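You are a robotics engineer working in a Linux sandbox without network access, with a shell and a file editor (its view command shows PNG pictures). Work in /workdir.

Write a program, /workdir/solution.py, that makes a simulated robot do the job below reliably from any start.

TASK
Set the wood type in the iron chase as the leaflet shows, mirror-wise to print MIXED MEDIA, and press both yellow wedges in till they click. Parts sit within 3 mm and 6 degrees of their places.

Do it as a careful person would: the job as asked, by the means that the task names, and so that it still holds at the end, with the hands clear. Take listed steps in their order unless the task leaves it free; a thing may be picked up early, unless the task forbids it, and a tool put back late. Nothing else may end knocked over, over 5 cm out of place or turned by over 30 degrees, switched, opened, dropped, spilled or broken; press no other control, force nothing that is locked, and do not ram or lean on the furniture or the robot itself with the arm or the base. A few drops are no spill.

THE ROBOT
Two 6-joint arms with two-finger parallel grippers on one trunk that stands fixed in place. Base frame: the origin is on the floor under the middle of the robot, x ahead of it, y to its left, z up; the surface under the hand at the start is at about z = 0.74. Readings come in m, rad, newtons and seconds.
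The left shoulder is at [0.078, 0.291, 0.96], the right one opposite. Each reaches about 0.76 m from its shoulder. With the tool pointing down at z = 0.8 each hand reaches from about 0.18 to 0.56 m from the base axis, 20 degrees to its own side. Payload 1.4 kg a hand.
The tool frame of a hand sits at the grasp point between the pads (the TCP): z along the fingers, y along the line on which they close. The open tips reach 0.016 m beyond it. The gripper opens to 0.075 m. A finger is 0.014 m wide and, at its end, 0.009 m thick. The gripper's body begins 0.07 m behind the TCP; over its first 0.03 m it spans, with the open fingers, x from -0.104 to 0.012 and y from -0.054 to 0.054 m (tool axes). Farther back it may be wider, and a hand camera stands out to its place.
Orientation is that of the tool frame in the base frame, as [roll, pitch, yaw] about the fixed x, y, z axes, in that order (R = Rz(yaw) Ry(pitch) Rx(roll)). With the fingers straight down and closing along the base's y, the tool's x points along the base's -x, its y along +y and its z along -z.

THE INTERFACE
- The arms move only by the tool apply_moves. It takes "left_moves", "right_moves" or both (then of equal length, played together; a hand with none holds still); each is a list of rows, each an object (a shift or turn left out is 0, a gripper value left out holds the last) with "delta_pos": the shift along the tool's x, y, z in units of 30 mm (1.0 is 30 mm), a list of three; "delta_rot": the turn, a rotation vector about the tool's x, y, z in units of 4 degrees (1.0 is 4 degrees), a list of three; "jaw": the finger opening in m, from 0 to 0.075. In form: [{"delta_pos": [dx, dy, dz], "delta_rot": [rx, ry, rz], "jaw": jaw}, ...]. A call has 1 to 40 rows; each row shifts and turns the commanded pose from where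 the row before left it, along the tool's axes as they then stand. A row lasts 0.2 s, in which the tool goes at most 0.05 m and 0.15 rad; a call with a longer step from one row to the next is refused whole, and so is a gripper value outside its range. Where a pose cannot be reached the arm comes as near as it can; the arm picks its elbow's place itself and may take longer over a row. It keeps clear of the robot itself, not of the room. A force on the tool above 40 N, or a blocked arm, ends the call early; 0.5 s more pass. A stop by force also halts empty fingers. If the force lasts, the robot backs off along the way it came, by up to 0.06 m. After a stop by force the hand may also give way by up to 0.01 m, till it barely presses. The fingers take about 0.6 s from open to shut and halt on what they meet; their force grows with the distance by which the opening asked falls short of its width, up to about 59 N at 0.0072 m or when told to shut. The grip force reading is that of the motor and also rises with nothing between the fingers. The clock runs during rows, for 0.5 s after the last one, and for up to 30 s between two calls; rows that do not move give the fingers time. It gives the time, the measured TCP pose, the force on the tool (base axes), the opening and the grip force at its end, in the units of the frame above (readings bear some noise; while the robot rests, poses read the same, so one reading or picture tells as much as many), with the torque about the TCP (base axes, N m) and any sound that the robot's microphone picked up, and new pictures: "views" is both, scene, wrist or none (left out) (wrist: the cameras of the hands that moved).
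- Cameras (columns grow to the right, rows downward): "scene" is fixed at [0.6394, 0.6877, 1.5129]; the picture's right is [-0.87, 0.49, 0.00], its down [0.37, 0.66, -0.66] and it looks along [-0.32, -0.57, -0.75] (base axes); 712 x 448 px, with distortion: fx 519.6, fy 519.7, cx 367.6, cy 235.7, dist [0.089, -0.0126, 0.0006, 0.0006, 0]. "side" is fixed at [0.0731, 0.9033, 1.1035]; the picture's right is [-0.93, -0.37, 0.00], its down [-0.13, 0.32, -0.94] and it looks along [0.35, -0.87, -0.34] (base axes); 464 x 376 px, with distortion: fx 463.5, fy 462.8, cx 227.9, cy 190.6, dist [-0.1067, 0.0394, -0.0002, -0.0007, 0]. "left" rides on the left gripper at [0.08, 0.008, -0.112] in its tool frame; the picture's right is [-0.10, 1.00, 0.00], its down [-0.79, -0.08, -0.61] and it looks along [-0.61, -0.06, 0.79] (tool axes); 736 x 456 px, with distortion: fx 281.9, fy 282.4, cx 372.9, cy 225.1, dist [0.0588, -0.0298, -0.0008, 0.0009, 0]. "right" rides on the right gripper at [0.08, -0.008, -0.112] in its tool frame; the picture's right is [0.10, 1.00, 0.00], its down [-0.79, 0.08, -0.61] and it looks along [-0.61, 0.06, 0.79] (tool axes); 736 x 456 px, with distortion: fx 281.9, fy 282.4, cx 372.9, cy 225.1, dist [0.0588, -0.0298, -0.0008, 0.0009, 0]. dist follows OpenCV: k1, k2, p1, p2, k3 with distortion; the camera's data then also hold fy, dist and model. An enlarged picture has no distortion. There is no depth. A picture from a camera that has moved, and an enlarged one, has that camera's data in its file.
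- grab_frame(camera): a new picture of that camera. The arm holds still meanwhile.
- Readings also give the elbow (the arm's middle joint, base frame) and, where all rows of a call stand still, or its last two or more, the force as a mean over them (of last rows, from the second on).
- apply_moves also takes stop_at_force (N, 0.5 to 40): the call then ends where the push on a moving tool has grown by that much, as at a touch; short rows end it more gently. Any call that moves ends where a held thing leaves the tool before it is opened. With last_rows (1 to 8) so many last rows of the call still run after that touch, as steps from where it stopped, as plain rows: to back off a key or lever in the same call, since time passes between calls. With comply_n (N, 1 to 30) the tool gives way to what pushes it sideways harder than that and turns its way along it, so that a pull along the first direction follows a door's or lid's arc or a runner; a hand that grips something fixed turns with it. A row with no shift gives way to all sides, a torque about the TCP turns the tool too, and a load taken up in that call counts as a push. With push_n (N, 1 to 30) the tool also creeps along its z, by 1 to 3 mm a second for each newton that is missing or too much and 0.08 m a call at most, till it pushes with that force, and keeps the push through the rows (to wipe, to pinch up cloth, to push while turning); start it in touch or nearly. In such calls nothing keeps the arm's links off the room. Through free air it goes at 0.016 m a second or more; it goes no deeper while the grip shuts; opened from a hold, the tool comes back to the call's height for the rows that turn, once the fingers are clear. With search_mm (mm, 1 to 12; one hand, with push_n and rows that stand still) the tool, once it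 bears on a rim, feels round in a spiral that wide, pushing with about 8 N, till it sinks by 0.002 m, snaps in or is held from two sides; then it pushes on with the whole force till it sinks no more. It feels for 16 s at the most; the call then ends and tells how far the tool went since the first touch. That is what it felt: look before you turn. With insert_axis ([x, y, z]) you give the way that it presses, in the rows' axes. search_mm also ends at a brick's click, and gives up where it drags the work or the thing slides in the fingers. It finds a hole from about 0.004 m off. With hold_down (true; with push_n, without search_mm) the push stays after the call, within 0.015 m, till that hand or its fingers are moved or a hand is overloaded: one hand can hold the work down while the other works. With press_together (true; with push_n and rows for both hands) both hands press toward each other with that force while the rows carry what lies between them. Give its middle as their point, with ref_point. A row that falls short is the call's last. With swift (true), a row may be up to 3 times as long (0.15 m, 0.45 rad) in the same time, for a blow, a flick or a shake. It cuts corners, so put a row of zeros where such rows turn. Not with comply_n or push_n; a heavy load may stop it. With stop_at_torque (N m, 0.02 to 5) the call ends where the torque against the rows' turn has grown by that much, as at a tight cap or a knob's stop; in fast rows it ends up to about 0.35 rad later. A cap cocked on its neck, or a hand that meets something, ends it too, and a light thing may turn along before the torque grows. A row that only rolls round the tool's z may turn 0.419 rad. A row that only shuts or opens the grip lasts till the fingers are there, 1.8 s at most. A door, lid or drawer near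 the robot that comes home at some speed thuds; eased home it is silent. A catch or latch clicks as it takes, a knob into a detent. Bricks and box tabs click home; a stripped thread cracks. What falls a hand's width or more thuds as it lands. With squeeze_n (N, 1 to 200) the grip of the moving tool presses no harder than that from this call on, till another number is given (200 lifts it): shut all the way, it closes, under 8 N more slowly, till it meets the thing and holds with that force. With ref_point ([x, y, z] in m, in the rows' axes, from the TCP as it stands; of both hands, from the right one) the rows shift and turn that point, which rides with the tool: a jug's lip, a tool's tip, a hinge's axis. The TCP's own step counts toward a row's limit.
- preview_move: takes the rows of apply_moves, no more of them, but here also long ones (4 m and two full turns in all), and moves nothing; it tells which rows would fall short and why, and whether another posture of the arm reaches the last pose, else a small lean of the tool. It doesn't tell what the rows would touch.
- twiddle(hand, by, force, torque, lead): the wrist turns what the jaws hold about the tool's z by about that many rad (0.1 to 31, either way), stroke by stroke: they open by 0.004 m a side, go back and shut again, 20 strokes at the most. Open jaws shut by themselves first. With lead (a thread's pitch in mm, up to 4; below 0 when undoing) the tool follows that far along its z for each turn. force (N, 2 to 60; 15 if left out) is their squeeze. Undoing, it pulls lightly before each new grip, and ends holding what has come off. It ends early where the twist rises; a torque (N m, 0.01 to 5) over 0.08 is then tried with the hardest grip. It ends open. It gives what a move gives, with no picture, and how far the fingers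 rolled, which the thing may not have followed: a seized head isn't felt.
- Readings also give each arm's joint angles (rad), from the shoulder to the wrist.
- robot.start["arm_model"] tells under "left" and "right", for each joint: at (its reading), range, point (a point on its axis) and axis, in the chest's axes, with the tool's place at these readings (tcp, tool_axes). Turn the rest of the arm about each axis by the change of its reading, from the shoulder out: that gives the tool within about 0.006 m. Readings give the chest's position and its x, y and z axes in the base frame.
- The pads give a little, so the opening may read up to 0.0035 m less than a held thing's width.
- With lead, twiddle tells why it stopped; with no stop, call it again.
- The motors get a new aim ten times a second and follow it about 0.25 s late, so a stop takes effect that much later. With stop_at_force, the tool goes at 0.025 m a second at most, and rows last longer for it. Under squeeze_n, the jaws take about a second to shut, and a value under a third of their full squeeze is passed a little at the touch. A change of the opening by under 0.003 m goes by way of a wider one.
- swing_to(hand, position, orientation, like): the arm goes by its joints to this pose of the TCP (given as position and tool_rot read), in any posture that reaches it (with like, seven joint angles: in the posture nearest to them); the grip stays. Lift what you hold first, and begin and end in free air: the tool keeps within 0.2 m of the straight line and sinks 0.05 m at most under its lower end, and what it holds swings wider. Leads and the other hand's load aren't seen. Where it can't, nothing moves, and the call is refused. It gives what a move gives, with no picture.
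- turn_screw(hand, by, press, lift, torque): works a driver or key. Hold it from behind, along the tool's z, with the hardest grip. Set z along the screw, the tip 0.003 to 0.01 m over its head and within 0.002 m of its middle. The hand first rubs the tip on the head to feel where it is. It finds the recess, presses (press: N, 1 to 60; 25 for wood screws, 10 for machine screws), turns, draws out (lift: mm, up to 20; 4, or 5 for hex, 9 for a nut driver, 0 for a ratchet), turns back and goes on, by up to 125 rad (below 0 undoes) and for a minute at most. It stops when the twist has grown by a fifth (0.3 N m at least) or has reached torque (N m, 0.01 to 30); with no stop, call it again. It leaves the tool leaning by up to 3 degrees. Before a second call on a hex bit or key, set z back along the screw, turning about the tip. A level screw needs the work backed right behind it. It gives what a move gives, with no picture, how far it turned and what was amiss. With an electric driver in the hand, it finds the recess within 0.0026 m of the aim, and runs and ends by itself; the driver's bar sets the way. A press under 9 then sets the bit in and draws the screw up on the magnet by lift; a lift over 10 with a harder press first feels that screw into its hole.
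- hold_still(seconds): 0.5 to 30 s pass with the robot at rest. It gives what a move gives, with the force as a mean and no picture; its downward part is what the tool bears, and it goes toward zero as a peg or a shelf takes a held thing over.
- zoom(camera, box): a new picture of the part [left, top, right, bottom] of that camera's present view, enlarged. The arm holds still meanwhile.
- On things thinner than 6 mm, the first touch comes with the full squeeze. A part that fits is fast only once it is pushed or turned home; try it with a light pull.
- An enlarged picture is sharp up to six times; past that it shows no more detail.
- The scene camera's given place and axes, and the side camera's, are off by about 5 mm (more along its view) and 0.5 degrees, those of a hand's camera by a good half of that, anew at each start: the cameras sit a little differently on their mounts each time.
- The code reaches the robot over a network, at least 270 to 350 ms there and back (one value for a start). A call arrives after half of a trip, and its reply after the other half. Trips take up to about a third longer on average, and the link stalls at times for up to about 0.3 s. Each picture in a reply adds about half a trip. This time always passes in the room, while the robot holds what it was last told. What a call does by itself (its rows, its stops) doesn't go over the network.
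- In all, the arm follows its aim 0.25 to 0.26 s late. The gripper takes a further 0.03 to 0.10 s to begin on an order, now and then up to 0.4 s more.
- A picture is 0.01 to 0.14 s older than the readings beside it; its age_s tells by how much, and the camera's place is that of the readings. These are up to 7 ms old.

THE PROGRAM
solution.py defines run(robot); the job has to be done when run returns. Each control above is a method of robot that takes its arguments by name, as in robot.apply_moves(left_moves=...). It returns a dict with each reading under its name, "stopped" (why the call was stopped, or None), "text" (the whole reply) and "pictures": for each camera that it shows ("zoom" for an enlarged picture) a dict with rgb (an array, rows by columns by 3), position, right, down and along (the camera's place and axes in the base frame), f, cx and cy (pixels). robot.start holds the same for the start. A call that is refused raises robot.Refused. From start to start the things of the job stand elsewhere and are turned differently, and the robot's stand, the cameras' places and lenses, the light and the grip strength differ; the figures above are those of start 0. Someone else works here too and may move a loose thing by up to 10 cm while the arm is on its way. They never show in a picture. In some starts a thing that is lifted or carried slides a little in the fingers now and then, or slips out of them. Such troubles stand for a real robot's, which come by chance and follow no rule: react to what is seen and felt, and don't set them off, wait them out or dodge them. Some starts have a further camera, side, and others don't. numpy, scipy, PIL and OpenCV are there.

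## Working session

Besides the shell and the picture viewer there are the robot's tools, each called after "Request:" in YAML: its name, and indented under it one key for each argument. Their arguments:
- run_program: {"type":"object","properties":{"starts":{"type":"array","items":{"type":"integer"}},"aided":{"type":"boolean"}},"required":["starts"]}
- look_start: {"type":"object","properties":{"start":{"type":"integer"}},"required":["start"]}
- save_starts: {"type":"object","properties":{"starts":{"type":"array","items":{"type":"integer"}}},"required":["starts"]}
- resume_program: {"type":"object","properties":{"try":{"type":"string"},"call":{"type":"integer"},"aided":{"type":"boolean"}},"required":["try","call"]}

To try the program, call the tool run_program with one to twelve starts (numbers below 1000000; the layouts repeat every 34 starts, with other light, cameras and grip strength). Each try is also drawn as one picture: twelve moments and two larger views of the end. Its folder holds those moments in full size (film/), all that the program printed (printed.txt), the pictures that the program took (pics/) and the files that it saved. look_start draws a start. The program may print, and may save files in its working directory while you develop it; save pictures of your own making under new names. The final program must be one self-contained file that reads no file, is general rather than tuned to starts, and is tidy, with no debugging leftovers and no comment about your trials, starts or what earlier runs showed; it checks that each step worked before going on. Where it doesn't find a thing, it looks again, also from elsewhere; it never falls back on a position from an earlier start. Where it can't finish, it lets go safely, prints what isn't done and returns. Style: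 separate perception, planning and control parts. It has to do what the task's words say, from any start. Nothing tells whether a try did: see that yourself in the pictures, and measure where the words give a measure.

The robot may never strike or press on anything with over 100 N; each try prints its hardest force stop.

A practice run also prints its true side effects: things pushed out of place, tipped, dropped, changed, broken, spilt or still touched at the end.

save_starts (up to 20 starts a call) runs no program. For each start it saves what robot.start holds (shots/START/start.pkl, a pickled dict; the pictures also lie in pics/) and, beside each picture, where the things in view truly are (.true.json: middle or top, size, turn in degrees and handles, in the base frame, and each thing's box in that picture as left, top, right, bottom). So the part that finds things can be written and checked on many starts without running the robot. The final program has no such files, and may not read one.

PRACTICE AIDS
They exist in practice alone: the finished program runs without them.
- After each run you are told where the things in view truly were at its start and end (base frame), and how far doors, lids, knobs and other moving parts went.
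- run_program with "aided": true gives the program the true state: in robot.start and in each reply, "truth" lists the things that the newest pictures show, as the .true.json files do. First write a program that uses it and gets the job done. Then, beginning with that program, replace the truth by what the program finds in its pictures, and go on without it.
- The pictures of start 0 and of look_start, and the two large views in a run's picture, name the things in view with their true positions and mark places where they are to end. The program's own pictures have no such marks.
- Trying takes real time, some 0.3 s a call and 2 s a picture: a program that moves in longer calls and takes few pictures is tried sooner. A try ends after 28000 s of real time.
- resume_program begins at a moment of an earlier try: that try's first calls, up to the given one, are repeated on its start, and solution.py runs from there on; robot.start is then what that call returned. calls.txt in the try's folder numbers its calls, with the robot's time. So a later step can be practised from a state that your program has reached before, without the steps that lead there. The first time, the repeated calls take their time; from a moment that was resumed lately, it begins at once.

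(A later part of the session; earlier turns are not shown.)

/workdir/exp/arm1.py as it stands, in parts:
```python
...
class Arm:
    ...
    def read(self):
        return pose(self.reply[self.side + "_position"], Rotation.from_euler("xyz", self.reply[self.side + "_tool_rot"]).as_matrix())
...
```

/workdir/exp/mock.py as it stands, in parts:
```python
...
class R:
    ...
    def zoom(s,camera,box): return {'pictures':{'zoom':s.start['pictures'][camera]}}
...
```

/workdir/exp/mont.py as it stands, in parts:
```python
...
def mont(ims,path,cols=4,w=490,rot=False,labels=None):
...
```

```bash
cd /workdir; cat src/g_planning.py src/h_arm.py; cat build.py; ls exp runs
```

```text
# ======================================================================================
# Planning: grips, ways into the chase, and routes
# ======================================================================================

PLATFORM = (np.eye(4), np.array([-0.3, -0.45, 0.5]), np.array([0.166, 0.45, 0.862]))
HOVER, CARRY = 42 * MM, 46 * MM
PITCHES = np.arange(-30, 41, 5) * DEG


def clearance(tools, points, boxes):
    """For each tool pose, the least distance between points that ride on the tool and the boxes."""
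    least = np.full(len(tools), 0.05)
    placed = points @ tools[:, :3, :3].transpose(0, 2, 1) + tools[:, None, :3, 3]
    extent = np.linalg.norm(points, axis=1).max()
    for box in boxes:
        near = box_distance(box, tools[:, :3, 3]) < extent + 0.02
        if near.any():
            least[near] = np.minimum(least[near], box_distance(box, placed[near]).min(1))
    return least


def shortfall(margin, ample):
    """A cost that is nil with an ample margin, one with none left, and endless below that."""
    return np.where(margin < 0, np.inf, np.maximum(1 - margin / ample, 0) ** 2)


def reach_strain(side, tools, slack=0.0):
    """What it costs to come this near to the limits of the joints; slack (0 to 1) uses up the reserves."""
    joints, stretch = solve(side, tools)
    reserve = 1 - slack
    return (shortfall(stretch - 4 * MM - reserve * 6 * MM, 25 * MM)
            + shortfall(PITCH_LIMIT - np.abs(joints[:, 3]) - (1 + 2 * reserve) * DEG, 6 * DEG)
            + shortfall(ROLL_LIMIT - np.abs(joints[:, 5]) - (1.5 + 3 * reserve) * DEG, 8 * DEG))


def strain(side, tools, gap, world, boxes, slack=0.0):
    """The cost of each tool pose, for its reach and for the room around the hand."""
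    cost = reach_strain(side, tools, slack)
    within, points = np.isfinite(cost), hand_points(gap)
    lowest = (tools[within, 2, :3] @ points[-FAR_POINTS:].T).min(1) + tools[within, 2, 3] - MAT_TOP
    cost[within] += (shortfall(clearance(tools[within], points, [PLATFORM]) - (1 - 2 * slack) * 4 * MM, 15 * MM)
                     + shortfall(clearance(tools[within], points, [world.table.stand]) - (1 - slack) * 5 * MM, 25 * MM)
                     + shortfall(lowest - 10 * MM, 15 * MM)
                     + shortfall(clearance(tools[within], points[-FAR_POINTS:], boxes) - (1 - slack) * 3 * MM, 15 * MM)
                     + shortfall(clearance(tools[within], points[:-FAR_POINTS], boxes) + slack * 2 * MM, 5 * MM))
    return cost


@dataclass
class Grip:
    """A tool pose in a part's frame, the width it grips, the opening it comes with, and its drawback."""
    tool: np.ndarray
    width: float
    opening: float
    cost: float

    def crosswise(self):
        """Whether the fingers lie on the part's front and back, as they must in the chase."""
        return abs(self.tool[1, 1]) > 0.9


def grips_on(part):
    """Fingertip grips from above on a part as it lies."""
    stance, size = part.stance()
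    grips = []
    for quarter in range(4):
        length, width = size[:2] if quarter % 2 == 0 else size[1::-1]
        offsets = (0, 25, -25, 50, -50) if length > 0.1 else (0, 4, -4)
        for pitch, offset, (depth, room) in itertools.product(PITCHES, offsets, ((9.5, 8), (9.5, 4.5), (6.5, 4.5))):
            if width + 2 * room * MM < WIDEST:
                tips = shift(offset * MM, 0, size[2] - (depth - 3 * abs(np.sin(pitch))) * MM)
                tool = stance @ turn(Z, quarter * np.pi / 2) @ tips @ upright(0, 0, 0, 0, pitch) @ pose(-FINGERTIP)
                drawback = (pitch / (32 * DEG)) ** 2 + abs(offset) / max(offsets) * 0.25 + (8 - room + 9.5 - depth) / 9
                grips.append(Grip(tool, width, width + 2 * room * MM, drawback))
    return grips


def grip_costs(side, frames, grips, world, boxes, slack=0.0):
    """The cost of taking (or leaving) a part with each grip (rows) at each of the poses (columns)."""
    costs = np.zeros((len(grips), len(frames)))
    for opening in {grip.opening for grip in grips}:
        rows = [number for number, grip in enumerate(grips) if grip.opening == opening]
        tools = (frames[None] @ np.array([grips[row].tool for row in rows])[:, None]).reshape(-1, 4, 4)
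        cost = strain(side, tools, opening, world, boxes, slack) + reach_strain(side, raised(tools, CARRY), slack) / 2
        costs[rows] = cost.reshape(len(rows), -1)
    return costs


def way_in(place):
    """Poses of a part in the chase's frame: above its place, entered, and then feeling its way home.

    The part goes in a little off the corner, with the edge that leads held low where its lane is
    tight, slides up against wall and neighbour, levels out and settles on the floor.
    """
    width, depth, _ = place.kind.size
    level = place.frame
    if place.kind is BAR:
        level = shift(y=-17 * MM) @ level
        tilted = level @ about((width / 2, 0, 0), turn(Y, 4 * DEG))
        steps = [(-7, 0, 28, tilted), (-7, 0, 3, tilted), (4, 0, 3, tilted), (4, 0, 2, level), (1, 0, -2, level)]
    elif place.kind is WEDGE:
        level = shift(-1.4 * MM) @ level
        tilted = level @ about((0, depth / 2, 0), turn(X, -10 * DEG))
        steps = [(0, -6, 29, tilted), (0, -6, 5, tilted), (0, 4, 4, tilted), (0, 3, 3, level), (0, -1, -2, level)]
    elif place.row == "near":
        tilted = level @ about((0, depth / 2, 0), turn(X, -10 * DEG))
        steps = [(-7, -6, 29, tilted), (-7, -6, 5, tilted), (-5, 4, 4, tilted), (-3, 3, 3, level),
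                 (6, -2, 3, level), (3, -4, -2, level)]
    else:
        steps = [(-7, -7, 29, level), (-7, -7, 5, level), (-5, 4, 4, level), (6, 4, 3, level), (3, 2, -2, level)]
    return [shift(x * MM, y * MM, z * MM) @ frame for x, y, z, frame in steps]


def setting_costs(side, place, flip, grips, world, but, slack=0.0):
    """The cost of setting a part in its place with each grip; flip turns it, if it looks the same so."""
    way = world.chase @ np.array(way_in(place)) @ flip
    home = raised(way[-1] if place.kind is BAR else world.chase @ place.frame @ flip, 4 * MM)
    costs = np.full(len(grips), np.inf)
    rows = [number for number, grip in enumerate(grips) if grip.crosswise() and grip.tool[2, 2] < -0.6]
    if rows:
        tools = np.array([grips[row].tool for row in rows])
        costs[rows] = strain(side, home @ tools, grips[rows[0]].width + 2 * MM, world, world.obstacles(but), slack)
        for frame in (way[0], way[1], raised(way[0], 10 * MM)):
            costs[rows] += reach_strain(side, frame @ tools, slack) / 3
    return costs


def flips_of(kind):
    return [turn(Z, angle) for angle in np.arange(0, 6, kind.period)]


@dataclass
class Plan:
    """How one arm moves a part: into its place (with a flip), or else to a spot on the mat."""
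    cost: float
    part: Part
    side: str
    grip: Grip
    flip: np.ndarray = None
    spot: np.ndarray = None


def free_spots(world, part, clear):
    """Upright poses on the mat at which a part would have this much room around it."""
    xs, ys = (np.arange(-half + 0.04, half - 0.035, 0.035) for half in world.table.half)
    frames = np.array([world.table.mat @ shift(x, y) @ turn(Z, angle * DEG)
                       for x in xs for y in ys for angle in range(0, 360, 20)])
    edge = np.c_[rectangle(*part.kind.size[:2]), np.full(4, 10 * MM)]
    edge = np.vstack([edge + share * (np.roll(edge, 1, 0) - edge) for share in np.arange(0, 1, 0.25)])
    corners = edge @ frames[:, :3, :3].transpose(0, 2, 1) + frames[:, None, :3, 3]
    frames = frames[world.table.inset(corners).min(1) > 15 * MM]
    return frames[clearance(frames, edge, world.obstacles(part)) > clear]


def cheapest(grips, costs, count):
    """A few cheap grips that differ from each other in their direction, with their costs."""
    chosen = []
    for number in np.argsort(costs):
        if np.isfinite(costs[number]) and len(chosen) < count and all(
                np.linalg.norm(rotation_vector(inverse(grip.tool) @ grips[number].tool)) > 12 * DEG for grip, _ in chosen):
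            chosen.append((grips[number], costs[number]))
    return chosen


def plan_direct(world, part, place, slack):
    grips, plans = grips_on(part), []
    for side in SIDES:
        taking = grip_costs(side, part.frame[None], grips, world, world.obstacles(part), slack)[:, 0]
        for flip in flips_of(part.kind):
            costs = taking + setting_costs(side, place, flip, grips, world, part, slack) + [grip.cost for grip in grips]
            plans.append(Plan(costs.min(), part, side, grips[costs.argmin()], flip=flip))
    return min(plans, key=lambda plan: plan.cost)


def plan_staging(world, part, place, slack):
    """The best way to move a part to a free spot from which one of the arms can set it."""
    boxes, best = world.obstacles(part), Plan(np.inf, part, None, None)
    spots = free_spots(world, part, (26 - 12 * slack) * MM)
    spots = spots[::1 + len(spots) // 700]
    onward, later = np.full(len(spots), np.inf), grips_on(Part(part.kind, np.eye(4)))
    for side, flip in itertools.product(SIDES, flips_of(part.kind)):
        costs = setting_costs(side, place, flip, later, world, part, slack) + [grip.cost for grip in later]
        for grip, cost in cheapest(later, costs, 2):
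            onward = np.minimum(onward, cost + grip_costs(side, spots, [grip], world, boxes)[0])
    spots, onward, grips = spots[np.isfinite(onward)], onward[np.isfinite(onward)], grips_on(part)
    if not len(spots):
        return best
    onward += 0.7 * (np.linalg.norm(spots[:, :2, 3] - part.frame[:2, 3], axis=1)
                     + np.linalg.norm(spots[:, :2, 3] - world.chase[:2, 3], axis=1))
    for side in SIDES:
        taking = grip_costs(side, part.frame[None], grips, world, boxes, slack)[:, 0] + [grip.cost for grip in grips]
        for grip, cost in cheapest(grips, taking, 4):
            costs = cost + onward + grip_costs(side, spots, [grip], world, boxes)[0]
            if costs.min() < best.cost:
                best = Plan(costs.min(), part, side, grip, spot=spots[costs.argmin()])
    return best


def plan_move(world, place):
    """The next move that brings one of the loose parts of the right kind into the place, or nearer to it."""
    parts = [part for part in world.parts if part.kind is place.kind and part.place is None]
    for slack in (0.0, 0.5, 1.0):
        plans = [plan_direct(world, part, place, slack) for part in parts]
        if min(plan.cost for plan in plans) > 1.5:
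            plans += [plan_staging(world, part, place, slack) for part in parts]
        best = min(plans, key=lambda plan: plan.cost + 1.2 * (plan.spot is not None))
        if np.isfinite(best.cost):
            return best
    return None


# ======================================================================================
# Control: one arm
# ======================================================================================

FAST, GENTLE = 0.036, 0.005
SHIFT_UNIT, TURN_UNIT, MOST_ROWS = 0.03, 4 * DEG, 40
CLOSE_UP = [140, 0, 600, 285]


class JointPlay:
    """Learns how far each joint trails its aim: a steady sag plus friction against the motion."""

    def __init__(self):
        self.state = np.c_[np.zeros(6), np.array([0.3, 0.8, 0.35, 0.35, 0.42, 0.37]) * DEG]
        self.noise = np.array([0.08, 0.15, 0.22, 0.18, 0.12, 0.1]) * DEG
        self.covariance = np.array([np.diag([0.2, 0.1]) ** 2 * DEG ** 2] * 6)

    def lead(self, motion):
        return self.state[:, 0] + self.state[:, 1] * np.tanh(motion / (0.06 * DEG))

    def doubt(self, angle):
        self.covariance[:, 0, 0] += angle ** 2

    def learn(self, lag, motion):
        for joint in np.flatnonzero(np.abs(motion) > 0.15 * DEG):
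            row = np.array([1.0, np.sign(motion[joint])])
            surprise = lag[joint] - row @ self.state[joint]
            if abs(surprise) > 1.2 * DEG:
                self.covariance[joint, 0, 0] += surprise ** 2
            spread = self.covariance[joint] @ row
            gain = spread / (row @ spread + self.noise[joint] ** 2)
            self.state[joint] += gain * surprise
            self.covariance[joint] -= np.outer(gain, spread)
        self.doubt(0.03 * DEG)


class Arm:
    """An arm with its gripper and camera.  offsets lead from the joints' readings to their true angles."""

    def __init__(self, robot, side):
        self.robot, self.side = robot, side
        self.take(robot.start)
        self.play, self.aim = JointPlay(), self.read
        self.mount, self.offsets = nominal_mount(side), np.zeros(6)
        self.told_mount = inverse(self.read) @ Picture(robot.start["pictures"][side]).camera

    def take(self, reply):
        """Takes over the readings of a reply."""
        angles = reply[f"{self.side}_tool_rot"]
        self.read = pose(reply[f"{self.side}_position"], Rotation.from_euler("xyz", angles).as_matrix())
        self.gap, self.force = reply[f"{self.side}_finger_gap"], np.array(reply[f"{self.side}_contact_force"])
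        self.reply = reply

    def read_joints(self):
        return solve(self.side, self.read)[0]

    def tool(self):
        return forward(self.side, self.read_joints() + self.offsets)

    def look(self, box=CLOSE_UP):
        """A new picture of the hand's camera: the box enlarged, or without one the whole view."""
        if box is None:
            picture = Picture(self.robot.grab_frame(camera=self.side)["pictures"][self.side])
        else:
            picture = Picture(self.robot.zoom(camera=self.side, box=list(box))["pictures"]["zoom"])
        self.read = picture.camera @ inverse(self.told_mount)
        picture.camera = self.tool() @ self.mount
        picture.hide([apply(self.tool(), hull) for hull in hand_hulls(self.gap)])
        return picture

    def send(self, aims, jaw=None, **options):
        """Leads the commanded pose through the aims; False if the arm was stopped or held back."""
        rows = []
        for aim in aims:
            twist = to_twist(inverse(self.aim) @ aim)
            count = int(np.ceil(max(np.linalg.norm(twist[:3]) / 0.048, np.linalg.norm(twist[3:]) / 0.145, 1)))
            for left in range(count, 0, -1):
                step = to_twist(inverse(self.aim) @ aim) / left
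                self.aim = self.aim @ from_twist(step)
                rows.append({"delta_pos": (step[:3] / SHIFT_UNIT).tolist(),
                             "delta_rot": (step[3:] / TURN_UNIT).tolist()})
        if jaw is not None:
            rows[0]["jaw"] = float(np.clip(jaw, 0, WIDEST))
        for first in range(0, len(rows), MOST_ROWS):
            moves = {f"{self.side}_moves": rows[first:first + MOST_ROWS]}
            self.take(self.robot.apply_moves(**moves, **options))
            if self.reply["stopped"] or "out of reach" in self.reply["text"] or "would meet" in self.reply["text"]:
                self.aim = self.read
                self.play.doubt(DEG)
                return False
        return True

    def follow(self, tools, pace=FAST, touching=False, **options):
        """Moves the tool through the poses, each joint led by as much as it is known to trail."""
        start = joints = self.read_joints()
        aims = []
        for tool in tools:
            steps = between(self.side, forward(self.side, joints + self.offsets), tool, pace)
            for number, step in enumerate(solve(self.side, np.array(steps))[0] - self.offsets):
                motion = (step - joints) * len(steps)
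                aims += [forward(self.side, angles + self.play.lead(motion))
                         for angles in ([step] if number else [joints, step])]
                joints = step
        done = self.send(aims, **options)
        moved = np.abs(self.read_joints() - start)
        self.play.doubt(0.15 * DEG * min(1, moved.max() / 0.3))
        if done and not touching:
            self.play.learn(solve(self.side, self.aim)[0] - self.read_joints(), motion * (moved > 0.12 * DEG))
        return done

    def settle(self, tool, within, tries=3, pace=2 * GENTLE):
        """Moves to a pose in free air until the readings agree with it; False if they do not."""
        for _ in range(tries):
            self.follow([tool], pace)
            if self.miss(tool) < within:
                return True
        return False

    def miss(self, tool):
        error = difference(self.tool(), tool)
        return max(np.linalg.norm(error[:3]), 0.06 * np.linalg.norm(error[3:]))

    def set_jaw(self, jaw):
        """Opens or shuts the fingers, with the arm resting where it is."""
        rest = forward(self.side, self.read_joints() + self.play.lead(np.zeros(6)))
        self.send([rest] * 3, jaw)
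        return self.gap
import sys,glob
mods=sorted(glob.glob('/workdir/src/*.py'))
text=''.join(open(m).read() for m in mods)
for extra in sys.argv[1:]: text+='\n\n'+open(extra).read()
open('/workdir/solution.py','w').write(text)
compile(text,'solution.py','exec');print(len(text.splitlines()),'lines')
exp:
an.py
arm1.py
cal.py
cal_blocks.py
cal_chase.py
cal_chase2.py
cal_fing.py
cal_fing2.py
chase_fits.pkl
errmodel.py
kin.py
lib.py
mock.py
mont.py
mounts.pkl
rec.py
t0.py
t_plan.py

runs:
002_start1
003_start0
004_start0
005_start0
006_start0
007_start0
007_start6
008_start0
008_start6
008_start9
009_start0
009_start14
009_start16
009_start18
009_start2
009_start3
009_start7
009_start8
011_start0
011_start14
011_start16
011_start3
011_start7
011_start8
011_start9
```

```bash
cd /workdir; cat exp/t0.py exp/t_plan.py exp/rec.py exp/mock.py exp/mont.py; ls runs/011_start0 runs/011_start0/*/ | head -60; ls /tmp/cal.pkl
```

```text
import glob,pickle,sys,time
sys.path.insert(0,'/workdir');from truth import things,start
for m in sorted(glob.glob('/workdir/src/*.py')): exec(open(m).read())
exec(open('/workdir/exp/mont.py').read())
np.set_printoptions(precision=1,suppress=True,linewidth=200)
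U=np.r_[[1e3]*3,[1/DEG]*3]
def kind_of(name):
    for k in SMALL_KINDS+(BAR,CHASE):
        if k.name.lower() in name: return k
def true_frame(t):
    k=kind_of(t['name']);h=k.size[2]+(.002 if 'block' in t['name'] else 0)
    return shift(*t['centre'])@turn(Z,t['yaw']*DEG)@shift(z=-h/2)
def true_things(st): return [(kind_of(t['name']),true_frame(t),t) for t in things(st) if kind_of(t['name'])]
def draw(pic,items,s=1,im=None):
    if im is None: im=cv2.resize(np.clip(255*(pic.rgb/255)**.8,0,255).astype(np.uint8),None,fx=s,fy=s,interpolation=cv2.INTER_CUBIC)
    for o,f,*c in items:
        for p in visible_edges(pic,o,f).pixel: cv2.circle(im,tuple((((p+.5)*s-.5)*16).astype(int).tolist()),12,c[0] if c else (0,255,0),-1,cv2.LINE_AA,4)
    return im
def mkpic(data,side,joints,gap,mount,offsets):
    p=Picture(data);T=forward(side,joints+offsets);p.camera=T@mount;p.hide([apply(T,h) for h in hand_hulls(gap)]);return p
def load_rec(st,use=(0,1,3,4)):
    R=pickle.load(open(f'/workdir/runs/011_start{st}/rec.pkl','rb'));s=R['start'];off,F=pickle.load(open('/tmp/cal.pkl','rb'))[st]
    M={side:find_mount(s['pictures'][side],side,s[side+'_finger_gap']).frame for side in SIDES}
    P=[[mkpic(d,v['side'],v['joints'],v['gap'],M[v['side']],off[v['side']]) for d in v['pics']] for v in R['views']]
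    TH=true_things(st);C=[f for k,f,_ in TH if k is CHASE][0];G=F@inverse(C)
    return P,Table([P[i][0] for i in use]),F,[(k,G@f,t) for k,f,t in TH]
exec(open('/workdir/exp/t0.py').read())
assert len(hand_points(0))==80+FAR_POINTS
def true_world(st):
    TH=true_things(st);C=[f for k,f,_ in TH if k is CHASE][0];pts=np.array([f[:2,3] for k,f,_ in TH])
    T=Table.__new__(Table);T.half=np.array([.158,.39])
    known={0:(.44,.05),3:(.382,0),7:(.49,.10),8:(.39,.10),9:(.39,-.05),14:(.44,0),16:(.49,0)}
    on=[f[:2,3] for k,f,t in TH if t['centre'][2]>.7575]
    c=known.get(st,(max(max(p[0] for p in on)-.14,min(p[0] for p in on)+.14) if st else 0,(pts[:,1].max()+pts[:,1].min())/2))
    T.mat=shift(*c,MAT_TOP);T.stand=(T.mat@shift(.158+.008)@turn(Y,-LEAFLET_SLOPE),np.array([-.02,-.24,-.3]),np.array([.34,.24,0]))
    W=World(T,C);W.parts=[Part(k,f,1) for k,f,_ in TH if k is not CHASE];return W
def gdesc(g):
    z=g.tool[:3,2];x=g.tool[:3,0];return '%+d'%round(np.degrees(np.arcsin(x[2])*-1))+('' if g.crosswise() else 'w')+('' if g.opening-g.width>.012 else 'n')
if __name__=='__main__':
  for st in map(int,sys.argv[1:]):
    W=true_world(st);out=[];t=time.time();n=0
    for place in PLACES:
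        for k in range(4):
            p=plan_move(W,place)
            if p is None:
                part=[q for q in W.parts if q.kind is place.kind and not q.place][0];out.append(f'NONE({place.kind.name} {part.frame[:2,3]*1e3} {heading(part.frame)/DEG:.0f})');part.place=place;part.frame=W.chase@place.frame;break
            n+=1;out.append(('~' if p.spot is not None else '')+place.kind.name.split()[1][0]+p.side[0]+gdesc(p.grip)+(f'[{p.cost:.1f}]' if p.cost>2.5 else ''))
            if p.spot is None: p.part.place=place;p.part.frame=W.chase@place.frame@p.flip;break
            p.part.frame=p.spot
    print(st,n,'%.0fs'%(time.time()-t),' '.join(out),flush=True)
import pickle
def run(robot):
    arms=[Arm(robot,s) for s in SIDES];out=[]
    for a in arms: a.follow([upright(.27,SIDES[a.side]*.40,.99,SIDES[a.side]*5*DEG)])
    for a in arms:
        s=SIDES[a.side]
        for x,y,z,yaw in ((.27,.40,.99,5),(.30,.10,.98,-10),(.41,.30,.93,0)):
            a.follow([upright(x,s*y,z,s*yaw*DEG)]);pics=[robot.grab_frame(camera=a.side)['pictures'][a.side]];r0=a.read
            for box in ([20,0,400,236],[336,0,716,236]): pics.append(robot.zoom(camera=a.side,box=box)['pictures']['zoom'])
            a.read=Picture(pics[0]).camera@inverse(a.told_mount)
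            out.append(dict(side=a.side,joints=a.read_joints(),gap=a.gap,pics=pics,creep=difference(a.read,r0)))
        a.follow([upright(.27,s*.40,.99,s*5*DEG)])
    st=dict(robot.start);pickle.dump(dict(views=out,start=st),open('rec.pkl','wb'))
import sys,runpy;sys.path.insert(0,'/workdir');import truth,os
class R:
    Refused=RuntimeError
    def __init__(s,i): s.start=truth.start(i)
    def apply_moves(s,**k): return s.start
    def grab_frame(s,camera): return {'pictures':{camera:s.start['pictures'][camera]}}
    def zoom(s,camera,box): return {'pictures':{'zoom':s.start['pictures'][camera]}}
os.chdir('/tmp');runpy.run_path('/workdir/solution.py')['run'](R(0));print('mock ok')
import cv2,numpy as np
def mont(ims,path,cols=4,w=490,rot=False,labels=None):
    out=[]
    for i,im in enumerate(ims):
        h=int(w*456/736);im=cv2.resize(im,(w,h),interpolation=cv2.INTER_AREA)
        if rot: im=np.ascontiguousarray(im[::-1,::-1])
        cv2.putText(im,str(labels[i] if labels else i),(3,16),0,0.55,(255,255,0),2)
        out.append(im)
    while len(out)%cols: out.append(out[0]*0)
    cv2.imwrite(path,np.vstack([np.hstack(out[i:i+cols]) for i in range(0,len(out),cols)])[...,::-1])
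def crop(im,cx,cy,r=130,s=2,grid=20):
    x0,y0=int(cx-r),int(cy-r)
    M=np.array([[s,0,-x0*s+(s-1)/2],[0,s,-y0*s+(s-1)/2]],float)
    o=cv2.warpAffine(im,M,(2*r*s,2*r*s),flags=cv2.INTER_CUBIC)
    for x in range(-(-x0//grid)*grid,x0+2*r,grid):
        cv2.line(o,((x-x0)*s,0),((x-x0)*s,6),(255,255,255),1)
        if x%(2*grid)==0: cv2.putText(o,str(x),((x-x0)*s-12,18),0,0.4,(255,255,255),1)
    for y in range(-(-y0//grid)*grid,y0+2*r,grid):
        cv2.line(o,(0,(y-y0)*s),(6,(y-y0)*s),(255,255,255),1)
        if y%(2*grid)==0: cv2.putText(o,str(y),(8,(y-y0)*s+4),0,0.4,(255,255,255),1)
    return o
def grid(ims,path,cols):
    ims=list(ims)
    while len(ims)%cols: ims.append(ims[0]*0)
    cv2.imwrite(path,np.vstack([np.hstack(ims[i:i+cols]) for i in range(0,len(ims),cols)])[...,::-1])
runs/011_start0:
calls.txt
film
film.png
pics
printed.txt
rec.pkl
solution.py

runs/011_start0/film/:
00_0s.png
01_6s.png
02_6s.png
03_12s.png
04_17s.png
05_17s.png
06_23s.png
07_23s.png
08_28s.png
09_35s.png
10_35s.png
11_35s.png

runs/011_start0/pics/:
000_left.json
000_left.png
000_right.json
000_right.png
000_scene.json
000_scene.png
000_side.json
000_side.png
005_left.json
005_left.png
006_zoom.json
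006_zoom.png
007_zoom.json
007_zoom.png
010_left.json
010_left.png
011_zoom.json
011_zoom.png
012_zoom.json
012_zoom.png
014_left.json
014_left.png
015_zoom.json
015_zoom.png
017_zoom.json
017_zoom.png
020_right.json
020_right.png
021_zoom.json
021_zoom.png
023_zoom.json
023_zoom.png
025_right.json
025_right.png
026_zoom.json
026_zoom.png
/tmp/cal.pkl
```

View /workdir/start0/pics/000_scene.png

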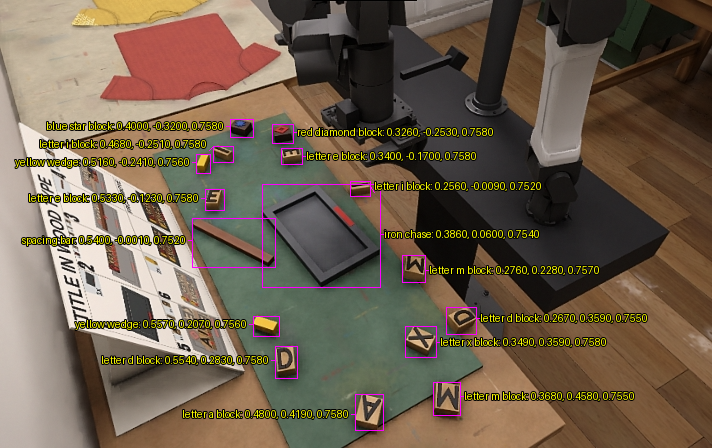

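```bash
cd /workdir; ls pics | head -50; ls /tmp/*.png 2>/dev/null | head -50; cat truth.py; python3 -c "
import json;d=json.load(open('shots/0/pics/000_scene.true.json'));print(json.dumps(d)[:2500])"
```

```text
a.png
b.png
import json,glob,pickle,numpy as np
def things(i):
    out={}
    for f in sorted(glob.glob(f'/workdir/shots/{i}/pics/*.true.json')):
        for t in json.load(open(f))['things']:
            out[(t['name'],tuple(t['centre']))]=t
    return list(out.values())
def start(i): return pickle.load(open(f'/workdir/shots/{i}/start.pkl','rb'))
{"time_s": 0.0, "things": [{"name": "iron chase", "centre": [0.386, 0.06, 0.754], "size": [0.22, 0.131, 0.016], "yaw": -84.0, "tilt": 0, "foot_top_z": [0.746, 0.762], "box": [262, 184, 380, 287]}, {"name": "letter m block", "centre": [0.368, 0.458, 0.755], "size": [0.036, 0.04, 0.023], "yaw": -37.0, "tilt": 8, "foot_top_z": [0.74, 0.771], "box": [433, 382, 460, 415]}, {"name": "letter i block", "centre": [0.256, -0.009, 0.752], "size": [0.017, 0.04, 0.023], "yaw": 72.0, "tilt": 0, "foot_top_z": [0.74, 0.763], "box": [350, 181, 370, 196]}, {"name": "letter x block", "centre": [0.349, 0.359, 0.758], "size": [0.03, 0.04, 0.023], "yaw": -149.0, "tilt": 0, "foot_top_z": [0.746, 0.769], "box": [405, 326, 436, 357]}, {"name": "letter e block", "centre": [0.34, -0.17, 0.758], "size": [0.025, 0.04, 0.023], "yaw": -106.0, "tilt": 0, "foot_top_z": [0.746, 0.769], "box": [281, 148, 302, 164]}, {"name": "letter d block", "centre": [0.267, 0.359, 0.755], "size": [0.028, 0.04, 0.023], "yaw": 93.0, "tilt": 11, "foot_top_z": [0.74, 0.77], "box": [446, 307, 476, 334]}, {"name": "red diamond block", "centre": [0.326, -0.253, 0.758], "size": [0.034, 0.04, 0.023], "yaw": 75.0, "tilt": 0, "foot_top_z": [0.746, 0.769], "box": [272, 124, 293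, 143]}, {"name": "blue star block", "centre": [0.4, -0.32, 0.758], "size": [0.031, 0.04, 0.023], "yaw": 39.0, "tilt": 0, "foot_top_z": [0.746, 0.769], "box": [230, 119, 253, 137]}, {"name": "letter m block", "centre": [0.276, 0.228, 0.757], "size": [0.036, 0.04, 0.023], "yaw": -39.0, "tilt": 12, "foot_top_z": [0.74, 0.773], "box": [402, 255, 425, 282]}, {"name": "letter e block", "centre": [0.533, -0.123, 0.758], "size": [0.025, 0.04, 0.023], "yaw": -31.0, "tilt": 0, "foot_top_z": [0.746, 0.769], "box": [205, 189, 224, 210]}, {"name": "letter d block", "centre": [0.554, 0.283, 0.758], "size": [0.028, 0.04, 0.023], "yaw": -19.0, "tilt": 0, "foot_top_z": [0.746, 0.769], "box": [275, 346, 297, 378]}, {"name": "letter i block", "centre": [0.468, -0.251, 0.758], "size": [0.017, 0.04, 0.023], "yaw": -148.0, "tilt": 0, "foot_top_z": [0.746, 0.769], "box": [213, 146, 233, 162]}, {"name": "letter a block", "centre": [0.48, 0.419, 0.758], "size": [0.033, 0.04, 0.023], "yaw": -44.0, "tilt": 0, "foot_top_z": [0.746, 0.769], "box": [355, 394, 383, 430]}, {"name": "spacing bar", "centre": [0.54, -0.001, 0.752], "size": [0.186, 0.018, 0.013], "yaw": -61.0, "tilt": 0, "foot_top_z": [0.746, 0.759], "box": [192, 218, 275, 267]}, {"name": "yellow wedge", "centr
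```

```bash
cd /workdir; ls -la /tmp | head -40; ls runs/003_start0/pics runs/002_start1/pics | head -80
```

```text
total 3640
drwxrwxrwt  4 root  root     4096 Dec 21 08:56 .
drwxr-xr-x 22 root  root     4096 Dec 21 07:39 ..
-rw-r--r--  1 agent agent   50624 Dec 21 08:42 .kept.list
-rw-r--r--  1 agent agent    2237 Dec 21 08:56 a.py
drwx------  3 agent agent    4096 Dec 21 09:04 bash_jobs.1000
drwx--x--x  2 root  root     4096 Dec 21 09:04 bash_tool_0c984fb4-332a-4990-b7c2-273037967e85
-rw-r--r--  1 agent agent    2429 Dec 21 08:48 cal.pkl
-rw-r--r--  1 agent agent   27929 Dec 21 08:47 ch.pkl
-rw-r--r--  1 agent agent    1168 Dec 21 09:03 o1
-rw-r--r--  1 agent agent    1314 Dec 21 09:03 o2
-rw-r--r--  1 agent agent 3500762 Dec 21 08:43 rec.pkl
-rw-r--r--  1 agent agent   58407 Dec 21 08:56 rows0.pkl
-rw-r--r--  1 agent agent   45134 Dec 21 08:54 rows9.pkl
runs/002_start1/pics:
000_left.json
000_left.png
000_right.json
000_right.png
000_scene.json
000_scene.png
000_side.json
000_side.png

runs/003_start0/pics:
000_left.json
000_left.png
000_right.json
000_right.png
000_scene.json
000_scene.png
000_side.json
000_side.png
001_zoom.json
001_zoom.png
002_left.json
002_left.png
003_zoom.json
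003_zoom.png
004_zoom.json
004_zoom.png
005_zoom.json
005_zoom.png
006_zoom.json
006_zoom.png
007_zoom.json
007_zoom.png
```

```bash
cd /workdir; python3 - <<'E'
import cv2,glob
exec(open('exp/mont.py').read())
fs=sorted(glob.glob('runs/003_start0/pics/*zoom.png'))
ims=[cv2.imread(f)[...,::-1].copy() for f in fs]
print([i.shape for i in ims])
mont(ims,'pics/a.png',cols=2,w=700)
E
```

```text
[(449, 712, 3), (454, 736, 3), (454, 736, 3), (454, 736, 3), (454, 736, 3), (454, 736, 3)]
```

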